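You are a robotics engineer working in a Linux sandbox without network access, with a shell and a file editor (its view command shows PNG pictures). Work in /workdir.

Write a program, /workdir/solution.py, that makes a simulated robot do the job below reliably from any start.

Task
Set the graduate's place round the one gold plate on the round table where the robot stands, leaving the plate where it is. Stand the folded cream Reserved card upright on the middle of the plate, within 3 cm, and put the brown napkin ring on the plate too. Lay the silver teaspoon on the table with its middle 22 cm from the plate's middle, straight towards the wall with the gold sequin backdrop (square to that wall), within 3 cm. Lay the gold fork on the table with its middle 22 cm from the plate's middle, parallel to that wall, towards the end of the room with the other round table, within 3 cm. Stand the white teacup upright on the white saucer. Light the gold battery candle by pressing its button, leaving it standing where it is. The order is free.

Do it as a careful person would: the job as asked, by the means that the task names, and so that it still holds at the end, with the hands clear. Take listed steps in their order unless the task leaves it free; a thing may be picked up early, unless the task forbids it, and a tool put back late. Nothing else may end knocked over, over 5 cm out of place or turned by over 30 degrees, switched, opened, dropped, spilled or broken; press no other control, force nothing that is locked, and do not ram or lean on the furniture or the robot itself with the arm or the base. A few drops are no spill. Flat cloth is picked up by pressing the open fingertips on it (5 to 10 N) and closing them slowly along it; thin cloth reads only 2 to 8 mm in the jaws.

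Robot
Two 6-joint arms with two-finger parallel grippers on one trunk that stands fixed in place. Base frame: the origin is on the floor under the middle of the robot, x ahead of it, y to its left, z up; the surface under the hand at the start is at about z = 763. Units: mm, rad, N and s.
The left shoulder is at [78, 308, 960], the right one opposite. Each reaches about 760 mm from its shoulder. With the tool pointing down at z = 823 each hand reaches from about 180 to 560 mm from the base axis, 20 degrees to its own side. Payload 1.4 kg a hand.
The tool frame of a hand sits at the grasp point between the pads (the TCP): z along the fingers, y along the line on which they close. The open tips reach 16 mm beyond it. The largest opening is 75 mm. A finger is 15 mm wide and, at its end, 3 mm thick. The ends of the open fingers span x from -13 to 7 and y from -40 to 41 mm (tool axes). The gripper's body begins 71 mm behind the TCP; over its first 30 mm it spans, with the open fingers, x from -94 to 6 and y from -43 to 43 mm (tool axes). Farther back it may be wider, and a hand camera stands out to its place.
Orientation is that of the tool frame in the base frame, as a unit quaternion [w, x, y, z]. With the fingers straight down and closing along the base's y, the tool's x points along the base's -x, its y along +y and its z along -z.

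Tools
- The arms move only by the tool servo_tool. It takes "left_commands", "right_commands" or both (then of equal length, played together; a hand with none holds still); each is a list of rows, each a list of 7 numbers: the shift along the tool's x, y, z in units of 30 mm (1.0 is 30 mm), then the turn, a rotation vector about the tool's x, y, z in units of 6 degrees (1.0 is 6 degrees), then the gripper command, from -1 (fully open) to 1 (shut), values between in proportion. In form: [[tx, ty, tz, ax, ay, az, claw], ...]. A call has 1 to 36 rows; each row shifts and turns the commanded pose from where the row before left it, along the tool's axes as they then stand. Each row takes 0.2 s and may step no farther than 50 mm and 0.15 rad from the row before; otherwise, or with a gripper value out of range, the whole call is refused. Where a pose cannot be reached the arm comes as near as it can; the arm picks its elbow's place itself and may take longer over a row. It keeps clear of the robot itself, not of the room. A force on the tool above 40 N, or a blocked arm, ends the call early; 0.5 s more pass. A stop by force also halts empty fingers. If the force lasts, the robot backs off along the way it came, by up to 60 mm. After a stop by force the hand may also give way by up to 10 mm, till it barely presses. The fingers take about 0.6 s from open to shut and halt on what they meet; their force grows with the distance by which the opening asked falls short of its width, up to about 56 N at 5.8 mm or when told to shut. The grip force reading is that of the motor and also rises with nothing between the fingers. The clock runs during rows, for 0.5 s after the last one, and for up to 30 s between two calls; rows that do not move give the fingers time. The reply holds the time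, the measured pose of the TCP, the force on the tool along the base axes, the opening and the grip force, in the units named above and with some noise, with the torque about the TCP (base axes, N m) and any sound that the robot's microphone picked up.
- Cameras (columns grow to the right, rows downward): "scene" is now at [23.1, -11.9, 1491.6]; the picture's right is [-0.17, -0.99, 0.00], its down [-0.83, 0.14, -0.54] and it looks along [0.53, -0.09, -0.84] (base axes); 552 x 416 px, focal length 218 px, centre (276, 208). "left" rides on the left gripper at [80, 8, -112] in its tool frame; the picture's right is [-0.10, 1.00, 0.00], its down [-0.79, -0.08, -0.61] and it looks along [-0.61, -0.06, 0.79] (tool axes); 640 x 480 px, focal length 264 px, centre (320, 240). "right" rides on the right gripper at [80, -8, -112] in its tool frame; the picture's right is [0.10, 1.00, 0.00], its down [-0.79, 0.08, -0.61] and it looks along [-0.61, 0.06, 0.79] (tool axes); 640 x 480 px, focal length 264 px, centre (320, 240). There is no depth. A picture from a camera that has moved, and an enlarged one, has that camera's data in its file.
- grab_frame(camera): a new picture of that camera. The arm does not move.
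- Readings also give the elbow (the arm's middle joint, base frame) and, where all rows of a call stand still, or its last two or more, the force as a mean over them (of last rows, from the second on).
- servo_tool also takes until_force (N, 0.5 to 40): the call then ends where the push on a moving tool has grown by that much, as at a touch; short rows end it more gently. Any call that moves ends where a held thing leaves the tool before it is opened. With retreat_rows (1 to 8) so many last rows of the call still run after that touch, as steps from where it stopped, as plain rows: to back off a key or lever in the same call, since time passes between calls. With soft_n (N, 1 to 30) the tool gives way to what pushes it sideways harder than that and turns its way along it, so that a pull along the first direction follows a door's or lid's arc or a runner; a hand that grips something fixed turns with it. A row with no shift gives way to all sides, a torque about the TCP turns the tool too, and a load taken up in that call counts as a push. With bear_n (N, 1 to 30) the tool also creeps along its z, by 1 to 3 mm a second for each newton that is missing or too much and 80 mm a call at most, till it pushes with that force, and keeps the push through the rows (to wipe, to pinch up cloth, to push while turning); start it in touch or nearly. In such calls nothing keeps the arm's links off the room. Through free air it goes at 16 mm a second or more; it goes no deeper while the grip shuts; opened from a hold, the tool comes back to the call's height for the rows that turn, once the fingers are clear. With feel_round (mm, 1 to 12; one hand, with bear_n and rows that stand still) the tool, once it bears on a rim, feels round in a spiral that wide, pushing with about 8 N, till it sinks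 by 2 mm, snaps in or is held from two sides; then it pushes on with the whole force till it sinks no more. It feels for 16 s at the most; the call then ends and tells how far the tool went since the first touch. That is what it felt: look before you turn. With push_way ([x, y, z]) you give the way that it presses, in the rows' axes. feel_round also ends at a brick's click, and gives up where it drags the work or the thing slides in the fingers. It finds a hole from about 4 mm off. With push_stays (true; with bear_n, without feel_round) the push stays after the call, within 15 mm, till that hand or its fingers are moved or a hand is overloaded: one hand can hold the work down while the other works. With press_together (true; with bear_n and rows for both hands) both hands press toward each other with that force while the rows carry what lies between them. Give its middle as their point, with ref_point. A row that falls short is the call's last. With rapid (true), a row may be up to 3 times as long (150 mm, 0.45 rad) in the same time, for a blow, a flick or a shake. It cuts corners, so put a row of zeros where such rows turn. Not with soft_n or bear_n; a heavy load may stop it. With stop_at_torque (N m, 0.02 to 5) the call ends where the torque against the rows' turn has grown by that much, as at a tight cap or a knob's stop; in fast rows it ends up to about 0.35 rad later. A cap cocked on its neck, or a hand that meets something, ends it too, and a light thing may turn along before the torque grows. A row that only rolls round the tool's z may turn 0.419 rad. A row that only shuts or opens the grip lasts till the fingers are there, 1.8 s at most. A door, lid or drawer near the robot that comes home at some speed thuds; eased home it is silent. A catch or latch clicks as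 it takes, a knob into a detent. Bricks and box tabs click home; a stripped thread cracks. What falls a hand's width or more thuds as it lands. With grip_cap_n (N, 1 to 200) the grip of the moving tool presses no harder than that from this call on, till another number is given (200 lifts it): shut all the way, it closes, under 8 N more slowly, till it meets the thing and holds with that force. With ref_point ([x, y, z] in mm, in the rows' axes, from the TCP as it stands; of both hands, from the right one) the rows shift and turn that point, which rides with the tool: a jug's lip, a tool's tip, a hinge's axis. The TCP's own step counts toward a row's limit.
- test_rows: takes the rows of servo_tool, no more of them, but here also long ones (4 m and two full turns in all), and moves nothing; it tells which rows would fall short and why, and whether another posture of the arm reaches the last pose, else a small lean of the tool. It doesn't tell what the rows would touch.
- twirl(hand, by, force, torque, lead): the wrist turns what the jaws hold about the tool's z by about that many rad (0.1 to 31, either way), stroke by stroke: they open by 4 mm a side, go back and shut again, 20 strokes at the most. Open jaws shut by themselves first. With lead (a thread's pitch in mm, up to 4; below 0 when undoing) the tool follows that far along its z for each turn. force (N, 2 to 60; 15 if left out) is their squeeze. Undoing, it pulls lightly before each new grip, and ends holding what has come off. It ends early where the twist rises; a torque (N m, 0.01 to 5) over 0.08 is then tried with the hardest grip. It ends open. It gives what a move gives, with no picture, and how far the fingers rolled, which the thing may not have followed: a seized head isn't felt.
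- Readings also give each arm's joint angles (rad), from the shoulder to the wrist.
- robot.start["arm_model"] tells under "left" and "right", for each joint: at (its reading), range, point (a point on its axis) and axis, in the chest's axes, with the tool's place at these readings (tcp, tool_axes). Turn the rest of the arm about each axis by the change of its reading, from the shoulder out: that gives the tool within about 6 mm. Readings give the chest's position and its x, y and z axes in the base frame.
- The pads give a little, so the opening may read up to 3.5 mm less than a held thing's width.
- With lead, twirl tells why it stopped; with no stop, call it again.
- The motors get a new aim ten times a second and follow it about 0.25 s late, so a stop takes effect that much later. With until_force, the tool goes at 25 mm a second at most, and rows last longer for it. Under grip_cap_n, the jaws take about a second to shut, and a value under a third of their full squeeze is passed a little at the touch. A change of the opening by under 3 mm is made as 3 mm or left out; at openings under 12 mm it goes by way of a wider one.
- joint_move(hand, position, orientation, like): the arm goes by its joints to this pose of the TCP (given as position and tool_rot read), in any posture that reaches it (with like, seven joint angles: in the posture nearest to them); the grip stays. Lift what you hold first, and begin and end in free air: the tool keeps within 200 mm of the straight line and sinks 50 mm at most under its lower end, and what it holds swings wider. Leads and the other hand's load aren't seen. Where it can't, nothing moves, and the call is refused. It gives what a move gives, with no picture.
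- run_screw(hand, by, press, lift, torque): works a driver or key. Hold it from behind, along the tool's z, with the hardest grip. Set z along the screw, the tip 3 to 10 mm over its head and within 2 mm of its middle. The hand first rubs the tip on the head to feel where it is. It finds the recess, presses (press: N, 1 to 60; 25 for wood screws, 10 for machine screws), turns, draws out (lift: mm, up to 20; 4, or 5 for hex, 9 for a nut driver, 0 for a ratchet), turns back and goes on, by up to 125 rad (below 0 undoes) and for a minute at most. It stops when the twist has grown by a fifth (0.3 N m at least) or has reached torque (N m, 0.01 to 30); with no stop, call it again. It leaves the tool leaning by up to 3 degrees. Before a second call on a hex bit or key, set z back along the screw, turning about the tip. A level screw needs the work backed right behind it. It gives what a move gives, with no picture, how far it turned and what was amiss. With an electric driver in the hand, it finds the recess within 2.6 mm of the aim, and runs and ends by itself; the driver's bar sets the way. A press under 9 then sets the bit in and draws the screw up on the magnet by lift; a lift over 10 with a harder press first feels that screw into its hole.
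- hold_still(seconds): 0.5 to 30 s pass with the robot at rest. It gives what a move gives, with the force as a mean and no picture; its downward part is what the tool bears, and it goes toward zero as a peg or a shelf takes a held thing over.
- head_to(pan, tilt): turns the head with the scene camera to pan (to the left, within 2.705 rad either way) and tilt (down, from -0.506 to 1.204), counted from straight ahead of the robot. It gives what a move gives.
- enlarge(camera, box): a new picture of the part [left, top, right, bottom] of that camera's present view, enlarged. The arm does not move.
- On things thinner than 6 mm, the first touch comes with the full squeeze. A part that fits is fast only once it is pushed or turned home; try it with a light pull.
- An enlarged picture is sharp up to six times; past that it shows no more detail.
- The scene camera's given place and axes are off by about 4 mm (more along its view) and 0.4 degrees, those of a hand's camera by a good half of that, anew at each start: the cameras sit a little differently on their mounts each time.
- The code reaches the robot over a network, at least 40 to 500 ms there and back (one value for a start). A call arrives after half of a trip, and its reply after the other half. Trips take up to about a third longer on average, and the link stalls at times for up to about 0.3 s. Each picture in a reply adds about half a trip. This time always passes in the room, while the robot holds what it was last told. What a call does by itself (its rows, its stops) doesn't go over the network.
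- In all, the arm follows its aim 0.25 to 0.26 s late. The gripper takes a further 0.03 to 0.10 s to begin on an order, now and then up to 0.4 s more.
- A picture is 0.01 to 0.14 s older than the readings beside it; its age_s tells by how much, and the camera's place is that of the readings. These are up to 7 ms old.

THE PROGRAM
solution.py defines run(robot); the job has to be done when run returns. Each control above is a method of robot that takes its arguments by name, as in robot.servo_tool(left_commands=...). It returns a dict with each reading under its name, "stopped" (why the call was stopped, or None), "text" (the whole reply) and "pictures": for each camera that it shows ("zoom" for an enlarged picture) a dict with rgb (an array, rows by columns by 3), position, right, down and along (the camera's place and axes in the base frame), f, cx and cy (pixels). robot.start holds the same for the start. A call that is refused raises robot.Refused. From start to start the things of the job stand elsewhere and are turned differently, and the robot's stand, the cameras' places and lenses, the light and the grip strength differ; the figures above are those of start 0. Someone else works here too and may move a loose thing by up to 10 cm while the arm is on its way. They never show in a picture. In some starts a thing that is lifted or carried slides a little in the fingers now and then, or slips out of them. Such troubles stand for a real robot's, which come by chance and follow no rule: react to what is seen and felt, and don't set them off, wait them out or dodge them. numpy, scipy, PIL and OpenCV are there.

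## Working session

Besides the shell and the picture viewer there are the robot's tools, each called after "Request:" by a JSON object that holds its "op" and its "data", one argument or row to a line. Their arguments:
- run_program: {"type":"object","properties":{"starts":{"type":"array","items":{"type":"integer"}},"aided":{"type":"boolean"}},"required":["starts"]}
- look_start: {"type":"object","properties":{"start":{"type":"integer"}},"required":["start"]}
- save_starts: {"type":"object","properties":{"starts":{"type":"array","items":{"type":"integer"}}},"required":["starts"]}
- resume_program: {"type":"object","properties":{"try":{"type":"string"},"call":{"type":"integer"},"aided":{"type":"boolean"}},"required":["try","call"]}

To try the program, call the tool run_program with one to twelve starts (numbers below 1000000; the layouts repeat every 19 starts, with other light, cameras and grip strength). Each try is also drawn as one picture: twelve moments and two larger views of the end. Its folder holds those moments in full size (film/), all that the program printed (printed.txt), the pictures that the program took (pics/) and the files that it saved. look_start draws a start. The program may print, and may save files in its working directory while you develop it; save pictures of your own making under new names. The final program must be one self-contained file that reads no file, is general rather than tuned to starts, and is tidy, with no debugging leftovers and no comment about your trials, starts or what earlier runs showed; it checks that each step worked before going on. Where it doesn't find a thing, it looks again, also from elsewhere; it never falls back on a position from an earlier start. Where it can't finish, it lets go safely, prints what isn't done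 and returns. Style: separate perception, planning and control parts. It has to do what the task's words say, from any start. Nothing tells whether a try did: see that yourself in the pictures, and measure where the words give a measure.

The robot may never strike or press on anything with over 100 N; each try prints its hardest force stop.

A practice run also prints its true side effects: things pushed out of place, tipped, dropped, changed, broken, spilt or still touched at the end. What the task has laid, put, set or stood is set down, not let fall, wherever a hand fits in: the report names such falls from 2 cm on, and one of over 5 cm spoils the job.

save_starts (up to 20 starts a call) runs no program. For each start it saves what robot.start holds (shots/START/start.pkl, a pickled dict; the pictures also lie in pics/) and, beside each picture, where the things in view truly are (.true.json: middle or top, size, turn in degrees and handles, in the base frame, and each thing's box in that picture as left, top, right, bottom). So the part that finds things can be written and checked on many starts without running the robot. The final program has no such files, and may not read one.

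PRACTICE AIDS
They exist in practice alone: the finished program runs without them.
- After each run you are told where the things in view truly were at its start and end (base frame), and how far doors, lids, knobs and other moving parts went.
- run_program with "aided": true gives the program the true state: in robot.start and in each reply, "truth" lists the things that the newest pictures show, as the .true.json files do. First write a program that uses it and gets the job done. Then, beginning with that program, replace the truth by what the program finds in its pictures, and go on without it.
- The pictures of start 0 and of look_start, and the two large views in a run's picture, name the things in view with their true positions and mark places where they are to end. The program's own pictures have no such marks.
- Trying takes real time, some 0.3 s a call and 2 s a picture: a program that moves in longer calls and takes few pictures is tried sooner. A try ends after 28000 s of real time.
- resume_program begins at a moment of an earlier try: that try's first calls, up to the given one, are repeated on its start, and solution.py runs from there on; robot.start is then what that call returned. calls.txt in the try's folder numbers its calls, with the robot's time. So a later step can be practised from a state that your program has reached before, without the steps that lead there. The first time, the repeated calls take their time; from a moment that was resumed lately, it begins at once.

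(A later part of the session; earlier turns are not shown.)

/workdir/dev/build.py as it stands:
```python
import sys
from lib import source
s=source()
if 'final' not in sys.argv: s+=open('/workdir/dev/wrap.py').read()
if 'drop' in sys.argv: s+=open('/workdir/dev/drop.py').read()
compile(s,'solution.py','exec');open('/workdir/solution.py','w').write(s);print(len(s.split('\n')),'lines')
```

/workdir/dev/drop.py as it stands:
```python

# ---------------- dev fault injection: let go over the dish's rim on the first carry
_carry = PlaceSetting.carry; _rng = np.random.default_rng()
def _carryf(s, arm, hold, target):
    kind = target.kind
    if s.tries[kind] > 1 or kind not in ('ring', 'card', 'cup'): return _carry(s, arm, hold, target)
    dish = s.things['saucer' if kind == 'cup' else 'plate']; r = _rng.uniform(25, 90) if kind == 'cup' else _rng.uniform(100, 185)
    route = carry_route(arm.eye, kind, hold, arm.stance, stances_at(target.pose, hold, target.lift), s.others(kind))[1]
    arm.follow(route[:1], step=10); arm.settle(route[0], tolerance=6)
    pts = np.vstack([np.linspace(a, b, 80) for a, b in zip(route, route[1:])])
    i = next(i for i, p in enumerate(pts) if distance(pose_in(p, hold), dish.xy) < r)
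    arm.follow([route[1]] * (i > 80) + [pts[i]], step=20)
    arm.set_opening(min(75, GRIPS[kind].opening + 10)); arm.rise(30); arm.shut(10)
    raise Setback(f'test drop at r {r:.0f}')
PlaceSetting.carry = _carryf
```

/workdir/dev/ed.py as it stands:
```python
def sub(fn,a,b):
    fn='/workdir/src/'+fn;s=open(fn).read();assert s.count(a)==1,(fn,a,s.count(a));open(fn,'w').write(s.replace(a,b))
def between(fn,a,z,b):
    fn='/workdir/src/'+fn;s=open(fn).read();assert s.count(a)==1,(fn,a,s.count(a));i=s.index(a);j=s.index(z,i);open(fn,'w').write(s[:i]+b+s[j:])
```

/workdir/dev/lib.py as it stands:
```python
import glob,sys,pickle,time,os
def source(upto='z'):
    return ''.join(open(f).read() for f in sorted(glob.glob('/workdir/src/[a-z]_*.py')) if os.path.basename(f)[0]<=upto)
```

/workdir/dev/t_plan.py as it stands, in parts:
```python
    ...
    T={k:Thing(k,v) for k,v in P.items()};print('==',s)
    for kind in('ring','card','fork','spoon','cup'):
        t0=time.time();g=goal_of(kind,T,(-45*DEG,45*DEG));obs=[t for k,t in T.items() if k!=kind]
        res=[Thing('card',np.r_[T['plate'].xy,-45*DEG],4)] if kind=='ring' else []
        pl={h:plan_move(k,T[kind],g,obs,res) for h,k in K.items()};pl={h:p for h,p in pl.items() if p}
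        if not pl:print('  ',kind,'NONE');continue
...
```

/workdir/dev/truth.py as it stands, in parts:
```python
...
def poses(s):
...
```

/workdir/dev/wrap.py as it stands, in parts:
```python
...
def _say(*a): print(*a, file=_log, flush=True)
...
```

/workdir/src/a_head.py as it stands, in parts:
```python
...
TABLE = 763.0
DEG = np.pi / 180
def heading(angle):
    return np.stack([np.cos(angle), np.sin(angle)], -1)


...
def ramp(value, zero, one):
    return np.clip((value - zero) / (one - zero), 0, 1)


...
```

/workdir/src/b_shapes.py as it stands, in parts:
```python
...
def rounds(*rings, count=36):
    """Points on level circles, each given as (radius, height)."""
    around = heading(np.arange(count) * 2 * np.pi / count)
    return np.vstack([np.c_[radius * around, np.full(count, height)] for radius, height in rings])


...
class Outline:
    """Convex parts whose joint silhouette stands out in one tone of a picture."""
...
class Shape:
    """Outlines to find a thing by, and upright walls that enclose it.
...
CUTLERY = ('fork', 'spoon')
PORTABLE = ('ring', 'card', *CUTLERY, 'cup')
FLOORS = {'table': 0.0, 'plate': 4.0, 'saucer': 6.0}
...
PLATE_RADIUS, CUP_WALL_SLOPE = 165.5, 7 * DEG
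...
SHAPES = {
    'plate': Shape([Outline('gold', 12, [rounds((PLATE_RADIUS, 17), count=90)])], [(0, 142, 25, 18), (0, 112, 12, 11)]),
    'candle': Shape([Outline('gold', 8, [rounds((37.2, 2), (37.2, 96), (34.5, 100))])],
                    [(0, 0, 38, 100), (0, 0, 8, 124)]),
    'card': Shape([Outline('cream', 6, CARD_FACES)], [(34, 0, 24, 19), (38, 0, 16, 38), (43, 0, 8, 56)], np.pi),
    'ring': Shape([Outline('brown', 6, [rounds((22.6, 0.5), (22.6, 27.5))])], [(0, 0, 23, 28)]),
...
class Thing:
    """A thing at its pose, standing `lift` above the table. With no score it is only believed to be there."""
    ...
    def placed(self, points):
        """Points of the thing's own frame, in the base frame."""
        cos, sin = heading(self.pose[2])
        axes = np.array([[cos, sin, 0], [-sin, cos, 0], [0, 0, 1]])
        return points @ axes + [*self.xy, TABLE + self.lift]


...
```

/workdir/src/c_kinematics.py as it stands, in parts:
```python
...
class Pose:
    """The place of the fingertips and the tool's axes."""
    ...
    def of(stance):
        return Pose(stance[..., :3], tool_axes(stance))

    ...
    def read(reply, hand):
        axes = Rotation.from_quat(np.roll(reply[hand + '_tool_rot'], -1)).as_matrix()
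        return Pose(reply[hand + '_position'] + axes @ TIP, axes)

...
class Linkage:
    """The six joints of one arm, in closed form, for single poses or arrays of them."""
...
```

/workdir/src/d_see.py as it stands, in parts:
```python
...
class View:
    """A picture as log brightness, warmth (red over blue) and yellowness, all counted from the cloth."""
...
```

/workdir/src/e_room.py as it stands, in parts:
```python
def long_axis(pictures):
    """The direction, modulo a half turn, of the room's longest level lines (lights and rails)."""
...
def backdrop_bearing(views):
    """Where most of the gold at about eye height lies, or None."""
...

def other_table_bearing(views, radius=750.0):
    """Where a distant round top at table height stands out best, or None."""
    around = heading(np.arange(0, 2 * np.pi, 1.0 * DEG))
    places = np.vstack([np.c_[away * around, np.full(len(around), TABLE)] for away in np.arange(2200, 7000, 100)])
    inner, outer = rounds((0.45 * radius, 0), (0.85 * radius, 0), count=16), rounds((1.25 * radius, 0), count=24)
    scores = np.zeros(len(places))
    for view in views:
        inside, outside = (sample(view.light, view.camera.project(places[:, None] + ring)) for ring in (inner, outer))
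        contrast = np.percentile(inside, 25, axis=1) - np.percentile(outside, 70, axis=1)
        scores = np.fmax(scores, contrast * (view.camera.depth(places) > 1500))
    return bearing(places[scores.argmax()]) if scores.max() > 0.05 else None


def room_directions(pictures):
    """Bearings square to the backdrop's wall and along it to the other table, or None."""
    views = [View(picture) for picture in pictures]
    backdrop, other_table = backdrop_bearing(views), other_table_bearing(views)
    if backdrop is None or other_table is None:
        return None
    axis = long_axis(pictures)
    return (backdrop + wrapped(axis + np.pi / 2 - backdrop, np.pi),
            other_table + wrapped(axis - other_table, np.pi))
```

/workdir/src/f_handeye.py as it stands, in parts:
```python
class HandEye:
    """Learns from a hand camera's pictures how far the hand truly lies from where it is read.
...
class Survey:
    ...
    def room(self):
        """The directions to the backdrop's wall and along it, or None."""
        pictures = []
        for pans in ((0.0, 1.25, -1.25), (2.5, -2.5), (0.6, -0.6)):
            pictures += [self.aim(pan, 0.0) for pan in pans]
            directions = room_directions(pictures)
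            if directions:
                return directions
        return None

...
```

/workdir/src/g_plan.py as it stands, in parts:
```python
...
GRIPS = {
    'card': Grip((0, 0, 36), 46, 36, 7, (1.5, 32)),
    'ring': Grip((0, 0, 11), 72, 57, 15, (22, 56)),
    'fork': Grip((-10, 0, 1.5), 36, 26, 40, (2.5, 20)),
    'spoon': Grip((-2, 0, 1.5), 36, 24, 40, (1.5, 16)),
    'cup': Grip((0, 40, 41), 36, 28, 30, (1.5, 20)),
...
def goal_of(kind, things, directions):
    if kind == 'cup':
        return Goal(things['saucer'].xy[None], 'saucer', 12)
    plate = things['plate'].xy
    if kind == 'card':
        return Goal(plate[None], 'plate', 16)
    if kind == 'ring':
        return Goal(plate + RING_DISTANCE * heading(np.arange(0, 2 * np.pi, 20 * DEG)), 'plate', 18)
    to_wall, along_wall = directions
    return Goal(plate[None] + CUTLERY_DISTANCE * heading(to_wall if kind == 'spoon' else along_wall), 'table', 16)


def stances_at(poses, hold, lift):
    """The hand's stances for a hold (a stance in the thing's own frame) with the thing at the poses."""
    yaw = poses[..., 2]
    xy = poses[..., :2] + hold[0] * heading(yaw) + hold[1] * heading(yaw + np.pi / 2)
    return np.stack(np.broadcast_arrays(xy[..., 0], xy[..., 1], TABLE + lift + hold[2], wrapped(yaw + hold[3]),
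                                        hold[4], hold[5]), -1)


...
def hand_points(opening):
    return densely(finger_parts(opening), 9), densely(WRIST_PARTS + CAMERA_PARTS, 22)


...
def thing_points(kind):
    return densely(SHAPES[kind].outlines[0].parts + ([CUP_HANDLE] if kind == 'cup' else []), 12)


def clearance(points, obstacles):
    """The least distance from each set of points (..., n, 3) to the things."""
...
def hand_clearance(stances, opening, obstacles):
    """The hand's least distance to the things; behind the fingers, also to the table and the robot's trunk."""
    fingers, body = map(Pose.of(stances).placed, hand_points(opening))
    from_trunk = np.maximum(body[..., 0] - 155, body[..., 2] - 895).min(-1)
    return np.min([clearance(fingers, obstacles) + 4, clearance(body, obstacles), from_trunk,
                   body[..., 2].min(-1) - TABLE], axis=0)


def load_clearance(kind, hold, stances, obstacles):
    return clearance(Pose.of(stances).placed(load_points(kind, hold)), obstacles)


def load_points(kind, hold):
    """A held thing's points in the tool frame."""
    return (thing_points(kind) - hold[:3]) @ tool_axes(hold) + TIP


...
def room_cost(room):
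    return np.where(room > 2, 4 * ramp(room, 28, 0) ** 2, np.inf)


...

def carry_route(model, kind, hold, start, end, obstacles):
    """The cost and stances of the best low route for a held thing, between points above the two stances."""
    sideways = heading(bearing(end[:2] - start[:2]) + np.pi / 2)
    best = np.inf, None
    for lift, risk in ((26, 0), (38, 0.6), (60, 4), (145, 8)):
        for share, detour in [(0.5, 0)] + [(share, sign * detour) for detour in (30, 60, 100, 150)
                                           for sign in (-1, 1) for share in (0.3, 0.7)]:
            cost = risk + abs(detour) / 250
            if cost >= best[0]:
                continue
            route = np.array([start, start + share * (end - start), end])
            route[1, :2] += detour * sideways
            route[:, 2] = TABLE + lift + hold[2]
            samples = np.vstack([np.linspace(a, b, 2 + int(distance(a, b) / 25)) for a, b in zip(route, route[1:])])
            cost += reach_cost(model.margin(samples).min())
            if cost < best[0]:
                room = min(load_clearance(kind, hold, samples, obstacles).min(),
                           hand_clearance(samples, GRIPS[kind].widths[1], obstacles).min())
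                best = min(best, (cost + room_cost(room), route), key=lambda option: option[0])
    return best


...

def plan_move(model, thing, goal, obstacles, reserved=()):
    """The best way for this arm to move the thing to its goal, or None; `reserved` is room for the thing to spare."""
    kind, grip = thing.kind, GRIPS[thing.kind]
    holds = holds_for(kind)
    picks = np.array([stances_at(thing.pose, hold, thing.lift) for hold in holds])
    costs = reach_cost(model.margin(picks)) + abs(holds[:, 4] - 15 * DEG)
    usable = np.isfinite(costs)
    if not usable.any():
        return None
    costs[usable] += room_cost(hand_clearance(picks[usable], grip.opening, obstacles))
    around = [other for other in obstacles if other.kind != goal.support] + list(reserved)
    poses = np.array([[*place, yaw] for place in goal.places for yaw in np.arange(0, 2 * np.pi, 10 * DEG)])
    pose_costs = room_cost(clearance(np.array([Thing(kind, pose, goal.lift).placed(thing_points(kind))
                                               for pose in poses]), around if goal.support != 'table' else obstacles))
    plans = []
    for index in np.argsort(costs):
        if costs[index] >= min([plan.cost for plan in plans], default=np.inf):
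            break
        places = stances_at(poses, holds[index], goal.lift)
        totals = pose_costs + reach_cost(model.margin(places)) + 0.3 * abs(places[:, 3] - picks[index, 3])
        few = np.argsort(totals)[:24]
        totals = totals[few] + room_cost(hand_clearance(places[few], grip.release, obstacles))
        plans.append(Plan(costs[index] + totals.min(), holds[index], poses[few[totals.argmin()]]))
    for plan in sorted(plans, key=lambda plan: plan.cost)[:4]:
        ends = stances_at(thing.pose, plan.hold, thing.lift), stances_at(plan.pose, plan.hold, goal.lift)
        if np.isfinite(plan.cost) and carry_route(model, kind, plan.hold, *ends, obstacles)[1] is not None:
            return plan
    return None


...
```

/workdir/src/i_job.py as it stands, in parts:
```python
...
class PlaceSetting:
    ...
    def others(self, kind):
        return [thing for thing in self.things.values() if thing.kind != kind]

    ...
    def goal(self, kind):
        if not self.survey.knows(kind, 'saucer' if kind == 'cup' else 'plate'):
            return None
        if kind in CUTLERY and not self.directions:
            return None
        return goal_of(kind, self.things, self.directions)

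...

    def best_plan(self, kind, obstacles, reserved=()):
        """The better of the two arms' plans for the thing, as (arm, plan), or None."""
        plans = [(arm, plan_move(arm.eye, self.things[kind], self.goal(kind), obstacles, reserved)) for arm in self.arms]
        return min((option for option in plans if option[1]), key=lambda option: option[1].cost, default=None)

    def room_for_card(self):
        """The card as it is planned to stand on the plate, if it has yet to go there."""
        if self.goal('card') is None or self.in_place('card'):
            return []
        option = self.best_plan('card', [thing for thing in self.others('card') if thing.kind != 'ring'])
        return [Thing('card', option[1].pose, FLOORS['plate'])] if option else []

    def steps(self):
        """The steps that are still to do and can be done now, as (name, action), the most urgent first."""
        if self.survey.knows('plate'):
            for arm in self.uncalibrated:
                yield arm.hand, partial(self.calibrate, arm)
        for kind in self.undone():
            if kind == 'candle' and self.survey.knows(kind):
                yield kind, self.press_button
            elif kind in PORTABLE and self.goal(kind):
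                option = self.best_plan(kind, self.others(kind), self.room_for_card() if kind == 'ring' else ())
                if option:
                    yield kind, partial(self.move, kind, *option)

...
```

View /workdir/dev/s.png

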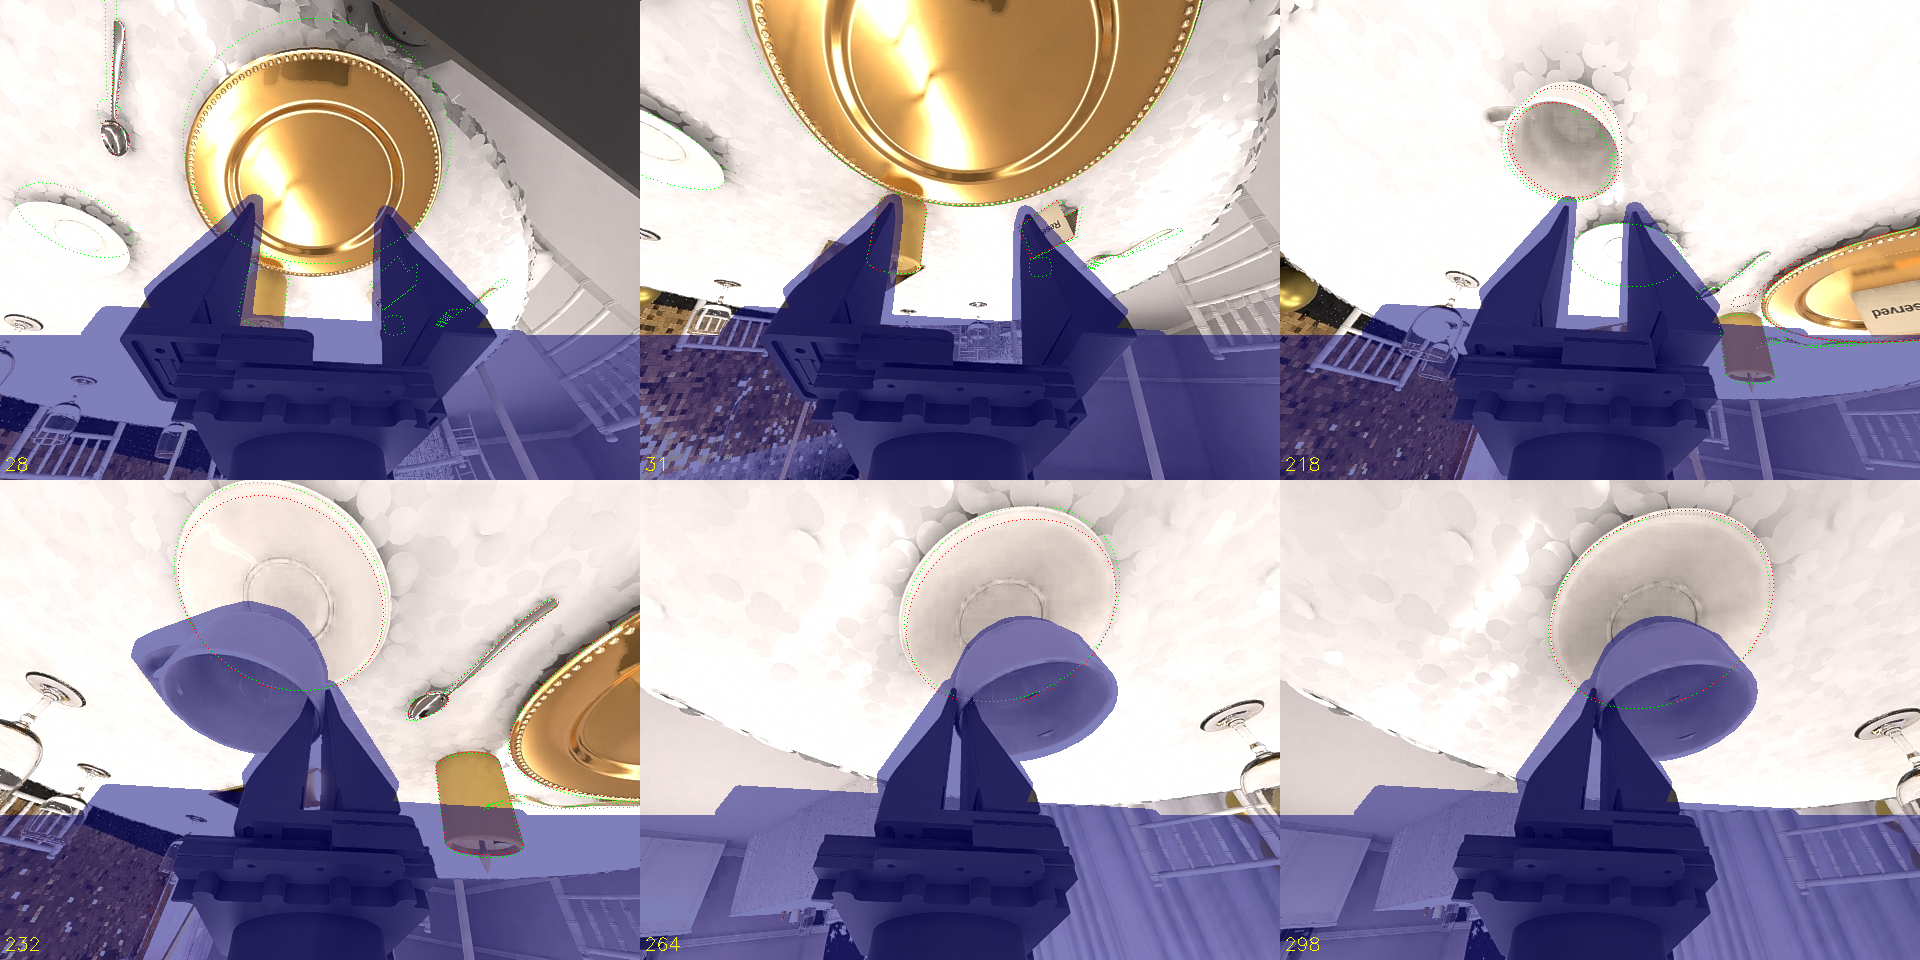

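```bash
cd /workdir/dev && cp -r ../src src_017 && python3 - <<'E'
from ed import *
# room
between('e_room.py',"def other_table_bearing","    inner, outer =",'''def other_table_bearing(views, axis, radius=750.0):
    """Where, towards either end of the room, a distant round top at table height stands out best, or None."""
    around = heading(axis + np.r_[-30:31, 150:211] * DEG)
    places = np.vstack([np.c_[away * around, np.full(len(around), TABLE)] for away in np.arange(2200, 7000, 100)])
''')
sub('e_room.py',"if scores.max() > 0.05 else None","if scores.max() > 0.14 else None")
sub('e_room.py',"""    views = [View(picture) for picture in pictures]
    backdrop, other_table = backdrop_bearing(views), other_table_bearing(views)
    if backdrop is None or other_table is None:
        return None
    axis = long_axis(pictures)
""","""    views, axis = [View(picture) for picture in pictures], long_axis(pictures)
    backdrop, other_table = backdrop_bearing(views), other_table_bearing(views, axis)
    if backdrop is None or other_table is None:
        return None
""")
sub('f_handeye.py',"((0.0, 1.25, -1.25), (2.5, -2.5), (0.6, -0.6))","((1.3, 0.65, 0.0, -0.65, -1.3), (-1.95, -2.65, 2.65, 1.95))")
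# order, routes
sub('b_shapes.py',"PORTABLE = ('ring', 'card', *CUTLERY, 'cup')","PORTABLE = ('card', 'ring', *CUTLERY, 'cup')")
sub('b_shapes.py',"""    'plate': Shape([Outline('gold', 12, [rounds((PLATE_RADIUS, 17), count=90)])], [(0, 142, 25, 18), (0, 112, 12, 11)]),""",
"""    'plate': Shape([Outline('gold', 12, [rounds((PLATE_RADIUS, 17), count=90)])],
                   [(0, 142, 25, 18), (0, 112, 12, 11)], 0, 0.3),""")
sub('b_shapes.py',"(43, 0, 8, 56)], np.pi),","(43, 0, 8, 56)], np.pi, 0.58),")
sub('g_plan.py',"'saucer', 12)","'saucer', 18)")
between('g_plan.py',"def load_clearance","def load_points","")
between('g_plan.py',"def carry_route","    sideways =",'''def carry_route(model, kind, hold, start, end, obstacles):
    """The cost and stances of the best route for a held thing, between points above the two stances.

    A good route is low and leads round other things rather than over them.
    """
    loose = [thing for thing in obstacles if thing.kind not in FLOORS]
''')
sub('g_plan.py',"""                room = min(load_clearance(kind, hold, samples, obstacles).min(),
                           hand_clearance(samples, GRIPS[kind].widths[1], obstacles).min())
                best = min(best, (cost + room_cost(room), route), key=lambda option: option[0])
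""","""                load = Pose.of(samples).placed(load_points(kind, hold))
                cost += 2.5 * ramp(clearance(load * [1, 1, 0], loose).min(), 12, 0)
                cost += room_cost(min(clearance(load, obstacles).min(),
                                      hand_clearance(samples, GRIPS[kind].widths[1], obstacles).min()))
                best = min(best, (cost, route), key=lambda option: option[0])
""")
sub('g_plan.py',"def plan_move(model, thing, goal, obstacles, reserved=()):","def plan_move(model, thing, goal, obstacles):")
sub('g_plan.py',"or None; `reserved` is room for the thing to spare.","or None.")
sub('g_plan.py',"""    around = [other for other in obstacles if other.kind != goal.support] + list(reserved)
""","""    around = [other for other in obstacles if other.kind != goal.support]
""")
sub('g_plan.py',"around if goal.support != 'table' else obstacles))","around))")
between('i_job.py',"    def best_plan","    def steps",'''    def best_plan(self, kind):
        """The better of the two arms' plans for the thing, as (arm, plan), or None."""
        plans = [(arm, plan_move(arm.eye, self.things[kind], self.goal(kind), self.others(kind))) for arm in self.arms]
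        return min((option for option in plans if option[1]), key=lambda option: option[1].cost, default=None)

''')
sub('i_job.py',"self.best_plan(kind, self.others(kind), self.room_for_card() if kind == 'ring' else ())","self.best_plan(kind)")
E
sed -i "s/for kind in('ring','card'/for kind in('card','ring'/; s/,obs,res)/,obs)/" t_plan.py; cat truth.py; python3 t_plan.py 0 1 2 3 4 5 6 7 8 9 10 11 12 13 14 15 16 17 18 2>&1 | grep -v "spoon\|cup\|button\|fork"
```

```text
import json,pickle,glob,numpy as np
def truth(s):
    T={}
    for c in ['scene','left','right']:
        for t in json.load(open(f'/workdir/shots/{s}/pics/000_{c}.true.json'))['things']:
            T.setdefault(t['name'],t)
    return T
def start(s): return pickle.load(open(f'/workdir/shots/{s}/start.pkl','rb'))
if __name__=='__main__':
  for s in range(19):
    T=truth(s); d=start(s)
    print('==',s,d['head pan, tilt'],d['left_position'],d['right_position'],d['chest position'], [round(p['f']) for p in d['pictures'].values()])
    for n in sorted(T):
        t=T[n]; print('   ',n,t.get('centre',t.get('top')),t.get('size'),t.get('yaw'),t.get('tilt'),t.get('handles',''))
SAUCER={5:(664,-530),10:(667,-445),13:(674,-549),14:(661,-445)}
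def poses(s):
    T=truth(s);o={}
    for k,n in(('plate','charger plate'),('candle','battery candle'),('card','table card'),('ring','napkin ring'),('fork','fork'),('spoon','teaspoon'),('cup','teacup'),('saucer','saucer')):
        if k=='saucer' and s in SAUCER: o[k]=np.array([*SAUCER[s],0.]);continue
        if n not in T: continue
        t=T[n];a=np.radians(t['yaw']);c=np.array(t['centre'][:2])
        if k=='cup': c=c-13*np.array([np.cos(a),np.sin(a)])
        o[k]=np.r_[c,a]
    return o
== 0
   card L cost 0.3 [585. 103.   0.  30.] [ 430. -106.    0.] margin 0.30 0.25 room 58 64 route 1.1 lift 38 [507.  -2.] 0.2s
   ring L cost 4.3 [760. 261.  -3.  55.] [422. -39. -30.] margin 0.17 0.32 room 12 7 route 1.7 lift 38 [591. 111.] 0.3s
== 1
   card R cost 0.4 [486.  45.   0.  25.] [ 359. -177.    0.] margin 0.23 0.26 room 54 61 route 1.5 lift 38 [422. -66.] 0.3s
   ring L cost 1.0 [633. 156. -37.  35.] [ 349. -108.  -80.] margin 0.28 0.48 room 47 18 route 0.9 lift 38 [491.  24.] 0.5s
== 2
   card L cost 0.3 [522.  56.   0.  30.] [ 395. -141.  -10.] margin 0.39 0.26 room 44 64 route 1.1 lift 38 [458. -42.] 0.2s
   ring L cost 0.9 [611. 186. -47.  30.] [ 408.  -71. -100.] margin 0.27 0.37 room 51 17 route 1.0 lift 38 [510.  57.] 0.6s
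== 3
   card R cost 0.2 [458.  53.   0.  25.] [ 359. -177.    0.] margin 0.28 0.26 room 52 61 route 1.0 lift 38 [408. -62.] 0.3s
   ring L cost 1.0 [643. 156. -26.  35.] [ 349. -108.  -80.] margin 0.26 0.48 room 26 18 route 1.0 lift 38 [496.  24.] 0.4s
== 4
   card L cost 0.3 [567.  87.   0.  30.] [ 430. -106.    0.] margin 0.33 0.25 room 44 64 route 1.1 lift 38 [498. -10.] 0.2s
   ring L cost 1.4 [665. 201. -43.  45.] [420. -39. -70.] margin 0.29 0.40 room 23 13 route 0.9 lift 38 [542.  81.] 0.4s
== 5
   card R cost 0.5 [516.  55.   0.  35.] [ 396. -212.  -30.] margin 0.26 0.27 room 71 64 route 1.1 lift 38 [456. -79.] 0.3s
   ring L cost 1.9 [667. 156. -50.  50.] [ 430. -154. -100.] margin 0.29 0.32 room 26 13 route 0.9 lift 38 [549.   1.] 0.4s
== 6
   card L cost 0.3 [576.  76.   0.  30.] [ 395. -141.  -10.] margin 0.29 0.26 room 71 64 route 1.1 lift 38 [485. -32.] 0.2s
   ring L cost 0.9 [615. 222. -49.  30.] [ 408.  -71. -100.] margin 0.26 0.37 room 39 17 route 1.0 lift 38 [512.  75.] 0.6s
== 7
   card L cost 0.3 [473.  78.   0.  30.] [ 395. -141.  -10.] margin 0.47 0.26 room 44 64 route 1.1 lift 38 [434. -31.] 0.2s
   ring L cost 0.9 [623. 189. -35.  30.] [ 408.  -71. -100.] margin 0.26 0.37 room 59 17 route 1.0 lift 38 [516.  59.] 0.6s
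== 8
   card R cost 0.1 [434.  42.   0.  15.] [ 357. -177.    0.] margin 0.25 0.32 room 44 66 route 1.2 lift 38 [395. -68.] 0.2s
   ring L cost 0.7 [580. 188. -66.  25.] [ 348. -106.  -80.] margin 0.26 0.42 room 34 17 route 1.0 lift 38 [464.  41.] 0.7s
== 9
   card R cost 0.4 [483.  55.   0.  30.] [ 360. -177.  -20.] margin 0.28 0.26 room 58 58 route 1.0 lift 38 [421. -61.] 0.2s
   ring L cost 0.8 [586. 201. -59.  25.] [ 374. -106. -100.] margin 0.27 0.34 room 54 17 route 1.0 lift 38 [480.  47.] 0.9s
== 10
   card L cost 0.3 [508. 113.   0.  30.] [ 430. -106.    0.] margin 0.49 0.25 room 44 64 route 1.1 lift 38 [469.   4.] 0.2s
   ring L cost 2.4 [731. 225.  -3.  50.] [421. -39. -40.] margin 0.22 0.34 room 26 8 route 1.3 lift 38 [576.  93.] 0.3s
== 11
   card L cost 0.3 [537. 120.   0.  30.] [ 430. -106.    0.] margin 0.43 0.25 room 51 64 route 1.1 lift 38 [483.   7.] 0.2s
   ring L cost 1.6 [686. 201. -38.  45.] [420. -39. -70.] margin 0.23 0.40 room 23 13 route 1.1 lift 38 [553.  81.] 0.4s
== 12
   card R cost 0.1 [434.  42.   0.  15.] [ 357. -177.    0.] margin 0.25 0.32 room 44 66 route 1.2 lift 38 [395. -68.] 0.3s
   ring L cost 0.6 [555. 113. -77.  25.] [ 348. -106.  -80.] margin 0.26 0.42 room 70 17 route 1.0 lift 38 [452.   4.] 1.1s
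== 13
   card R cost 0.6 [564.   0.   0.  35.] [ 396. -212.  -30.] margin 0.25 0.27 room 62 64 route 1.1 lift 38 [ 480. -106.] 0.2s
   ring L cost 2.0 [675.  81. -32.  50.] [ 430. -154. -100.] margin 0.29 0.32 room 26 13 route 0.9 lift 38 [553. -37.] 0.3s
== 14
   card L cost 0.6 [540.  83.   0.  40.] [ 432. -178.  -30.] margin 0.48 0.28 room 67 63 route 0.9 lift 38 [486. -47.] 0.2s
   ring L cost 2.4 [702. 109. -27.  50.] [ 467. -119.  -80.] margin 0.23 0.41 room 26 8 route 1.1 lift 38 [584.  -5.] 0.3s
== 15
   card L cost 0.3 [605. 108.   0.  35.] [ 431. -106.    0.] margin 0.32 0.30 room 63 64 route 0.9 lift 38 [518.   1.] 0.2s
   ring L cost 2.6 [721. 246.  16.  50.] [422. -39. -30.] margin 0.22 0.35 room 26 7 route 1.2 lift 38 [571. 104.] 0.3s
== 16
   card L cost 0.3 [565.  91.   0.  30.] [ 395. -141.  -10.] margin 0.34 0.26 room 73 64 route 1.1 lift 38 [480. -25.] 0.2s
   ring L cost 1.3 [661. 185. -51.  45.] [ 408.  -74. -100.] margin 0.25 0.45 room 39 19 route 1.0 lift 38 [535.  56.] 0.4s
== 17
   card L cost 0.3 [533.  46.   0.  30.] [ 395. -141.  -10.] margin 0.36 0.26 room 44 64 route 1.1 lift 38 [464. -47.] 0.2s
   ring L cost 1.5 [691. 157. -42.  50.] [408. -75. -90.] margin 0.25 0.46 room 26 14 route 1.0 lift 38 [550.  41.] 0.3s
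== 18
   card L cost 0.3 [553.  71.   0.  30.] [ 395. -141.  -10.] margin 0.34 0.26 room 54 64 route 1.1 lift 38 [474. -35.] 0.2s
   ring L cost 1.0 [626. 146. -42.  35.] [ 408.  -72. -100.] margin 0.28 0.40 room 47 18 route 0.9 lift 38 [517.  37.] 0.5s
```

```bash
cd /workdir/dev && cat > t_plan2.py <<'E'
from lib import *
exec(source('g'))
from truth import poses
np.set_printoptions(precision=0,suppress=True,linewidth=220)
K={"L":HandEye(Linkage(1)),"R":HandEye(Linkage(-1))}
f=lambda x:x*[1,1,1,57.3,57.3,57.3]
for s in range(19):
    P=poses(s)
    if 'saucer' not in P:P['saucer']=np.array([660,-500,0.])
    T={k:Thing(k,v) for k,v in P.items()}
    for kind in('card','ring'):
        g=goal_of(kind,T,(-45*DEG,45*DEG));obs=[t for k,t in T.items() if k!=kind]
        pl={h:plan_move(k,T[kind],g,obs) for h,k in K.items()};pl={h:p for h,p in pl.items() if p}
        h=min(pl,key=lambda h:pl[h].cost);p=pl[h];k=K[h]
        a,b=stances_at(T[kind].pose,p.hold,0),stances_at(p.pose,p.hold,g.lift)
        T[kind]=Thing(kind,p.pose,g.lift)
    fingers, body = map(Pose.of(b).placed, hand_points(GRIPS['ring'].release))
    print(s,'%.1f'%p.cost,f(b),'card: fingers %.0f body %.0f ring %.0f | plate: fingers %.0f body %.0f | trunk %.0f'%(clearance(fingers,[T['card']]),clearance(body,[T['card']]),clearance(T['ring'].placed(thing_points('ring')),[T['card']]),clearance(fingers,[T['plate']]),clearance(body,[T['plate']]),np.maximum(body[..., 0] - 155, body[..., 2] - 895).min(-1)))
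E
python3 t_plan2.py
```

```text
0 4.3 [422. -39. 778. -30.  55.   0.] card: fingers 15 body 41 ring 23 | plate: fingers 8 body 21 | trunk 113
1 1.0 [ 349. -108.  778.  -80.   35.    0.] card: fingers 29 body 44 ring 22 | plate: fingers 17 body 49 | trunk 137
2 0.9 [ 408.  -71.  778. -100.   30.    0.] card: fingers 32 body 44 ring 23 | plate: fingers 18 body 54 | trunk 199
3 1.0 [ 349. -108.  778.  -80.   35.    0.] card: fingers 29 body 44 ring 23 | plate: fingers 17 body 49 | trunk 137
4 1.4 [420. -39. 778. -70.  45.   0.] card: fingers 27 body 49 ring 23 | plate: fingers 14 body 41 | trunk 190
5 1.9 [ 430. -154.  778. -100.   50.    0.] card: fingers 27 body 55 ring 24 | plate: fingers 11 body 39 | trunk 228
6 0.9 [ 408.  -71.  778. -100.   30.    0.] card: fingers 32 body 44 ring 23 | plate: fingers 18 body 54 | trunk 199
7 0.9 [ 408.  -71.  778. -100.   30.    0.] card: fingers 32 body 44 ring 24 | plate: fingers 18 body 54 | trunk 199
8 0.7 [ 348. -106.  778.  -80.   25.    0.] card: fingers 27 body 40 ring 22 | plate: fingers 17 body 56 | trunk 139
9 0.8 [ 374. -106.  778. -100.   25.    0.] card: fingers 27 body 40 ring 23 | plate: fingers 17 body 56 | trunk 162
10 2.4 [421. -39. 778. -40.  50.   0.] card: fingers 16 body 43 ring 22 | plate: fingers 9 body 28 | trunk 127
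11 1.6 [420. -39. 778. -70.  45.   0.] card: fingers 27 body 49 ring 22 | plate: fingers 14 body 41 | trunk 190
12 0.6 [ 348. -106.  778.  -80.   25.    0.] card: fingers 27 body 40 ring 22 | plate: fingers 17 body 56 | trunk 139
13 2.0 [ 430. -154.  778. -100.   50.    0.] card: fingers 27 body 55 ring 24 | plate: fingers 11 body 39 | trunk 228
14 2.4 [ 467. -119.  778.  -80.   50.    0.] card: fingers 20 body 43 ring 24 | plate: fingers 9 body 28 | trunk 251
15 2.6 [422. -39. 778. -30.  50.   0.] card: fingers 14 body 38 ring 23 | plate: fingers 8 body 21 | trunk 114
16 1.3 [ 408.  -74.  778. -100.   45.    0.] card: fingers 37 body 58 ring 24 | plate: fingers 15 body 43 | trunk 203
17 1.5 [408. -75. 778. -90.  50.   0.] card: fingers 32 body 59 ring 24 | plate: fingers 14 body 39 | trunk 207
18 1.0 [ 408.  -72.  778. -100.   35.    0.] card: fingers 34 body 51 ring 23 | plate: fingers 17 body 49 | trunk 200
```

```bash
cd /workdir/dev && sed -i 's/r = _rng.uniform(25, 90) if kind == .cup. else _rng.uniform(100, 185)/r = _rng.uniform(*{"cup": (25, 100), "card": (155, 200), "ring": (100, 185)}[kind])/' drop.py && grep -n uniform drop.py | cut -c1-200 && python3 - <<'E'
s=open('wrap.py').read()
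s+='''
_otb = other_table_bearing
def other_table_bearing(views, axis, radius=750.0):
    r = _otb(views, axis, radius); _say('   other table', len(views), r and round(r / DEG)); return r
'''
open('wrap.py','w').write(s)
E
python3 build.py drop
```

```text
7:    dish = s.things['saucer' if kind == 'cup' else 'plate']; r = _rng.uniform(*{"cup": (25, 100), "card": (155, 200), "ring": (100, 185)}[kind])
1564 lines
```

Request:
{"op": "run_program", "data": {
  "starts": [54,37,29,58,57,55,53,52]
}}

```text
start 54: the program ran to its end; ended at 719 s after 548 calls; force stops 0; side effects: table card was let fall 3 cm into its place; picture: runs/018_start54/film.png
truly, at the start (base frame, mm): table card middle [566.0, 91.0, 791.0], turned 0.0 degrees; charger top [396.0, -141.0, 767.0], turned -135.0 degrees; teaspoon middle [382.0, -382.0, 770.0], turned 0.0 degrees; front round table top [990.0, -141.0, 763.0], turned -135.0 degrees; fork middle [437.0, 233.0, 771.0], turned 0.0 degrees; napkin ring middle [660.0, 187.0, 777.0], turned -151.0 degrees; teacup middle [429.0, -549.0, 794.0], turned -5.0 degrees; gold candle button middle [596.0, -134.0, 858.0], slid to -0.0 (shut 0.0, open 2.0); charger plate middle [396.0, -141.0, 772.0], turned -135.0 degrees; battery candle middle [615.0, -134.0, 825.0], turned -90.0 degrees; saucer middle [562.0, -423.0, 773.0], turned 127.0 degrees
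truly, at the end (base frame, mm): table card middle [502.0, 7.0, 797.0], turned -9.0 degrees; charger top [396.0, -141.0, 767.0], turned -135.0 degrees; teaspoon middle [554.0, -297.0, 770.0], turned 22.0 degrees; front round table top [990.0, -141.0, 763.0], turned -135.0 degrees; fork middle [437.0, 233.0, 771.0], turned 0.0 degrees; napkin ring middle [411.0, -210.0, 781.0], turned -162.0 degrees; teacup middle [573.0, -428.0, 800.0], turned -2.0 degrees; saucer top [562.0, -423.0, 769.0], turned 127.0 degrees; gold candle button middle [596.0, -134.0, 858.0], slid to -0.0 (shut 0.0, open 2.0)
truly, parts that move: gold candle button slides from 0 (shut) to 2 (open) mm: -0 at the start, -0 to 0.8 on the way, -0 at the end
Setback: test drop at r 176.
Setback: test drop at r 109.
Setback: the right arm was stopped: stopped in row 8 (right hand): the held thing left the tool; the commanded pose is now the measured one.
Setback: test drop at r 28.
Not done: card, fork.

start 37: the program ran to its end; ended at 560 s after 376 calls; force stops 1, the hardest at 40 N; side effects: teacup tipped; teacup was let fall 4 cm into its place; picture: runs/018_start37/film.png
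truly, at the start (base frame, mm): table card middle [554.0, 72.0, 791.0], turned 0.0 degrees; charger top [396.0, -141.0, 767.0], turned -135.0 degrees; teaspoon middle [369.0, -468.0, 770.0], turned 0.0 degrees; front round table top [990.0, -141.0, 763.0], turned -135.0 degrees; fork middle [437.0, 253.0, 771.0], turned 0.0 degrees; napkin ring middle [626.0, 146.0, 777.0], turned -62.0 degrees; teacup middle [472.0, -614.0, 794.0], turned -126.0 degrees; gold candle button middle [596.0, -134.0, 858.0], slid to -0.0 (shut 0.0, open 2.0); charger plate middle [396.0, -141.0, 772.0], turned -135.0 degrees; battery candle middle [615.0, -134.0, 825.0], turned -90.0 degrees; saucer middle [622.0, -481.0, 773.0], turned 34.0 degrees
truly, at the end (base frame, mm): table card middle [401.0, -145.0, 795.0], turned -10.0 degrees; charger top [396.0, -141.0, 767.0], turned -135.0 degrees; teaspoon middle [550.0, -298.0, 770.0], turned 18.0 degrees; front round table top [990.0, -141.0, 763.0], turned -135.0 degrees; fork middle [554.0, 11.0, 771.0], turned -31.0 degrees; napkin ring middle [413.0, -69.0, 781.0], turned -98.0 degrees; teacup middle [514.0, -551.0, 792.0], turned -101.0 degrees; saucer top [622.0, -481.0, 769.0], turned 34.0 degrees; gold candle button middle [597.0, -134.0, 858.0], slid to -0.0 (shut 0.0, open 2.0)
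truly, parts that move: gold candle button slides from 0 (shut) to 2 (open) mm: -0 at the start, -0 to 2 on the way, -0 at the end
Setback: the left arm was stopped: stopped in row 4 (left hand): the force on the tool passed its limit at 40 N (the readings are from after the stop); the commanded pose is now the measured one.
Setback: test drop at r 104.
Setback: test drop at r 55.
Setback: the cup is not where it was.
Setback: the cup is not in the grip.
Setback: the cup is not in the grip.
Setback: the cup is not in the grip.
Setback: the cup is not in the grip.
Not done: cup.

start 29: the program ran to its end; ended at 719 s after 561 calls; force stops 0; side effects: reserved card tipped; napkin ring tipped; table card was let fall 4 cm into its place; picture: runs/018_start29/film.png
truly, at the start (base frame, mm): table card middle [509.0, 113.0, 791.0], turned 0.0 degrees; charger top [431.0, -106.0, 767.0], turned -135.0 degrees; teaspoon middle [417.0, -346.0, 770.0], turned 0.0 degrees; front round table top [1025.0, -106.0, 763.0], turned -135.0 degrees; fork middle [554.0, 307.0, 771.0], turned 0.0 degrees; napkin ring middle [728.0, 225.0, 777.0], turned -73.0 degrees; teacup middle [504.0, -541.0, 794.0], turned -149.0 degrees; saucer top [667.0, -445.0, 769.0], turned 61.0 degrees; gold candle button middle [632.0, -99.0, 858.0], slid to -0.0 (shut 0.0, open 2.0); charger plate middle [431.0, -106.0, 772.0], turned -135.0 degrees; battery candle middle [651.0, -99.0, 825.0], turned -90.0 degrees
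truly, at the end (base frame, mm): table card middle [503.0, 130.0, 773.0], turned -5.0 degrees; charger top [431.0, -106.0, 767.0], turned -135.0 degrees; teaspoon middle [588.0, -259.0, 770.0], turned 20.0 degrees; front round table top [1025.0, -106.0, 763.0], turned -135.0 degrees; fork middle [591.0, 47.0, 771.0], turned -71.0 degrees; napkin ring middle [483.0, -63.0, 789.0], turned -51.0 degrees; teacup middle [650.0, -448.0, 800.0], turned -162.0 degrees; gold candle button middle [632.0, -99.0, 858.0], slid to -0.0 (shut 0.0, open 2.0)
truly, parts that move: gold candle button slides from 0 (shut) to 2 (open) mm: -0 at the start, -0 to 1.5 on the way, -0 at the end
Setback: test drop at r 189.
Setback: test drop at r 173.
Setback: test drop at r 36.
Not done: card.

start 58: the program ran to its end; ended at 791 s after 474 calls; force stops 0; side effects: teacup tipped; teacup was let fall 4 cm into its place; picture: runs/018_start58/film.png
truly, at the start (base frame, mm): table card middle [488.0, 45.0, 791.0], turned 0.0 degrees; charger top [361.0, -177.0, 767.0], turned -135.0 degrees; teaspoon middle [346.0, -417.0, 770.0], turned 0.0 degrees; front round table top [955.0, -177.0, 763.0], turned -135.0 degrees; fork middle [496.0, 252.0, 771.0], turned 0.0 degrees; napkin ring middle [633.0, 156.0, 777.0], turned -17.0 degrees; teacup middle [497.0, -646.0, 794.0], turned -62.0 degrees; gold candle button middle [561.0, -170.0, 858.0], slid to -0.0 (shut 0.0, open 2.0); charger plate middle [361.0, -177.0, 772.0], turned -135.0 degrees; battery candle middle [580.0, -170.0, 825.0], turned -90.0 degrees; saucer middle [590.0, -468.0, 773.0], turned -35.0 degrees
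truly, at the end (base frame, mm): table card middle [364.0, -177.0, 795.0], turned 0.0 degrees; charger top [360.0, -176.0, 767.0], turned -135.0 degrees; teaspoon middle [513.0, -334.0, 770.0], turned 19.0 degrees; front round table top [955.0, -177.0, 763.0], turned -135.0 degrees; fork middle [521.0, -27.0, 771.0], turned -31.0 degrees; napkin ring middle [378.0, -246.0, 781.0], turned -44.0 degrees; teacup middle [561.0, -578.0, 792.0], turned -41.0 degrees; saucer top [594.0, -467.0, 769.0], turned -31.0 degrees; gold candle button middle [561.0, -169.0, 858.0], slid to -0.0 (shut 0.0, open 2.0)
truly, parts that move: gold candle button slides from 0 (shut) to 2 (open) mm: -0 at the start, -0 to 1.2 on the way, -0 at the end
Setback: test drop at r 176.
Setback: the card is not where it was.
Setback: the right arm was stopped: stopped in row 10 (right hand): the held thing left the tool; the commanded pose is now the measured one.
Setback: test drop at r 124.
Setback: the right arm was stopped: stopped in row 3 (right hand): the held thing left the tool; the commanded pose is now the measured one.
Setback: the right arm was stopped: stopped in row 3 (right hand): the held thing left the tool; the commanded pose is now the measured one.
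Setback: test drop at r 62.
Not done: cup.

start 57: the program ran to its end; ended at 633 s after 532 calls; force stops 0; side effects: reserved card tipped; reserved card was dropped, not set down; table card was let fall 5 cm into its place; picture: runs/018_start57/film.png
truly, at the start (base frame, mm): table card middle [586.0, 103.0, 791.0], turned 0.0 degrees; charger top [431.0, -106.0, 767.0], turned -135.0 degrees; teaspoon middle [397.0, -424.0, 770.0], turned 0.0 degrees; front round table top [1025.0, -106.0, 763.0], turned -135.0 degrees; fork middle [478.0, 232.0, 771.0], turned 0.0 degrees; napkin ring middle [756.0, 261.0, 777.0], turned -43.0 degrees; teacup middle [495.0, -572.0, 794.0], turned 146.0 degrees; gold candle button middle [632.0, -99.0, 858.0], slid to -0.0 (shut 0.0, open 2.0); charger plate middle [431.0, -106.0, 772.0], turned -135.0 degrees; battery candle middle [651.0, -99.0, 825.0], turned -90.0 degrees
truly, at the end (base frame, mm): table card middle [540.0, 82.0, 773.0], turned -8.0 degrees; charger top [431.0, -106.0, 767.0], turned -135.0 degrees; teaspoon middle [589.0, -258.0, 770.0], turned 21.0 degrees; front round table top [1025.0, -106.0, 763.0], turned -135.0 degrees; fork middle [478.0, 232.0, 771.0], turned 0.0 degrees; napkin ring middle [401.0, -41.0, 781.0], turned -45.0 degrees; teacup middle [616.0, -403.0, 804.0], turned 144.0 degrees; saucer top [647.0, -384.0, 769.0], turned 137.0 degrees; gold candle button middle [632.0, -99.0, 858.0], slid to -0.0 (shut 0.0, open 2.0)
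truly, parts that move: gold candle button slides from 0 (shut) to 2 (open) mm: -0 at the start, -0 to 0.2 on the way, -0 at the end
Setback: test drop at r 168.
Setback: test drop at r 157.
Setback: the right arm was stopped: stopped in row 5 (right hand): the held thing left the tool; the commanded pose is now the measured one.
Setback: test drop at r 43.
Not done: card, fork, cup.

start 55: the program ran to its end; ended at 636 s after 554 calls; force stops 0; side effects: teacup tipped; picture: runs/018_start55/film.png
truly, at the start (base frame, mm): table card middle [534.0, 46.0, 791.0], turned 0.0 degrees; charger top [396.0, -141.0, 767.0], turned -135.0 degrees; teaspoon middle [382.0, -382.0, 770.0], turned 0.0 degrees; front round table top [990.0, -141.0, 763.0], turned -135.0 degrees; fork middle [433.0, 233.0, 771.0], turned 0.0 degrees; napkin ring middle [689.0, 159.0, 777.0], turned -122.0 degrees; teacup middle [420.0, -551.0, 794.0], turned -174.0 degrees; gold candle button middle [596.0, -134.0, 858.0], slid to -0.0 (shut 0.0, open 2.0); charger plate middle [396.0, -141.0, 772.0], turned -135.0 degrees; battery candle middle [615.0, -134.0, 825.0], turned -90.0 degrees; saucer middle [591.0, -397.0, 773.0], turned -38.0 degrees
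truly, at the end (base frame, mm): table card middle [508.0, -8.0, 797.0], turned -12.0 degrees; charger top [395.0, -141.0, 767.0], turned -135.0 degrees; teaspoon middle [554.0, -295.0, 770.0], turned 20.0 degrees; fork middle [433.0, 233.0, 771.0], turned 0.0 degrees; napkin ring middle [408.0, -213.0, 781.0], turned -125.0 degrees; teacup middle [489.0, -486.0, 792.0], turned 157.0 degrees; saucer top [591.0, -397.0, 769.0], turned -38.0 degrees; gold candle button middle [596.0, -134.0, 858.0], slid to -0.0 (shut 0.0, open 2.0)
truly, parts that move: gold candle button slides from 0 (shut) to 2 (open) mm: -0 at the start, -0 to 1.1 on the way, -0 at the end
Setback: test drop at r 176.
Setback: the card is not where it was.
Setback: the right arm was stopped: stopped in row 3 (right hand): the held thing left the tool; the commanded pose is now the measured one.
Setback: test drop at r 137.
Setback: test drop at r 95.
Not done: card, fork, cup.

start 53: the program ran to its end; ended at 712 s after 541 calls; force stops 0; side effects: none; picture: runs/018_start53/film.png
truly, at the start (base frame, mm): table card middle [605.0, 108.0, 791.0], turned 0.0 degrees; charger top [431.0, -106.0, 767.0], turned -135.0 degrees; teaspoon middle [392.0, -421.0, 770.0], turned 0.0 degrees; front round table top [1025.0, -106.0, 763.0], turned -135.0 degrees; fork middle [507.0, 275.0, 771.0], turned 0.0 degrees; napkin ring middle [718.0, 245.0, 777.0], turned -54.0 degrees; teacup middle [507.0, -565.0, 794.0], turned -135.0 degrees; gold candle button middle [632.0, -99.0, 858.0], slid to -0.0 (shut 0.0, open 2.0); charger plate middle [431.0, -106.0, 772.0], turned -135.0 degrees; saucer middle [617.0, -415.0, 773.0], turned -54.0 degrees; battery candle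 middle [651.0, -99.0, 825.0], turned -90.0 degrees
truly, at the end (base frame, mm): table card middle [547.0, 21.0, 797.0], turned -16.0 degrees; charger top [430.0, -103.0, 767.0], turned -137.0 degrees; teaspoon middle [594.0, -257.0, 770.0], turned 20.0 degrees; front round table top [1025.0, -106.0, 763.0], turned -135.0 degrees; fork middle [507.0, 275.0, 771.0], turned 0.0 degrees; napkin ring middle [395.0, -43.0, 781.0], turned -47.0 degrees; teacup middle [612.0, -422.0, 800.0], turned -135.0 degrees; gold candle button middle [632.0, -99.0, 858.0], slid to -0.0 (shut 0.0, open 2.0)
truly, parts that move: gold candle button slides from 0 (shut) to 2 (open) mm: -0 at the start, -0 to 1.3 on the way, -0 at the end
Setback: test drop at r 172.
Setback: the card is not where it was.
Setback: the left arm was stopped: stopped in row 4 (left hand): the held thing left the tool; the commanded pose is now the measured one.
Setback: test drop at r 102.
Setback: the cup is not where it was.
Not done: card, fork.

start 52: the program ran to its end; ended at 661 s after 530 calls; force stops 0; side effects: teacup was let fall 3 cm into its place; picture: runs/018_start52/film.png
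truly, at the start (base frame, mm): table card middle [539.0, 83.0, 791.0], turned 0.0 degrees; charger top [431.0, -177.0, 767.0], turned -135.0 degrees; teaspoon middle [374.0, -456.0, 770.0], turned 0.0 degrees; front round table top [1025.0, -177.0, 763.0], turned -135.0 degrees; fork middle [461.0, 245.0, 771.0], turned 0.0 degrees; napkin ring middle [699.0, 110.0, 777.0], turned -7.0 degrees; teacup middle [476.0, -621.0, 794.0], turned -88.0 degrees; gold candle button middle [632.0, -170.0, 858.0], slid to -0.0 (shut 0.0, open 2.0); charger plate middle [431.0, -177.0, 772.0], turned -135.0 degrees; battery candle middle [651.0, -170.0, 825.0], turned -90.0 degrees
truly, at the end (base frame, mm): table card middle [432.0, -197.0, 795.0], turned -13.0 degrees; teaspoon middle [583.0, -355.0, 770.0], turned 29.0 degrees; front round table top [1025.0, -177.0, 763.0], turned -135.0 degrees; fork middle [581.0, -48.0, 771.0], turned -31.0 degrees; napkin ring middle [410.0, -273.0, 781.0], turned -28.0 degrees; teacup middle [643.0, -472.0, 803.0], turned -92.0 degrees; gold candle button middle [633.0, -169.0, 858.0], slid to -0.0 (shut 0.0, open 2.0)
truly, parts that move: gold candle button slides from 0 (shut) to 2 (open) mm: -0 at the start, -0 to 1 on the way, -0 at the end
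Setback: test drop at r 160.
Setback: the right arm was stopped: stopped in row 3 (right hand): the held thing left the tool; the commanded pose is now the measured one.
Setback: the card is not where it was.
Setback: the right arm was stopped: stopped in row 3 (right hand): the held thing left the tool; the commanded pose is now the measured one.
Setback: the right arm was stopped: stopped in row 3 (right hand): the held thing left the tool; the commanded pose is now the measured one.
Setback: test drop at r 162.
Setback: test drop at r 39.
Not done: cup.
```

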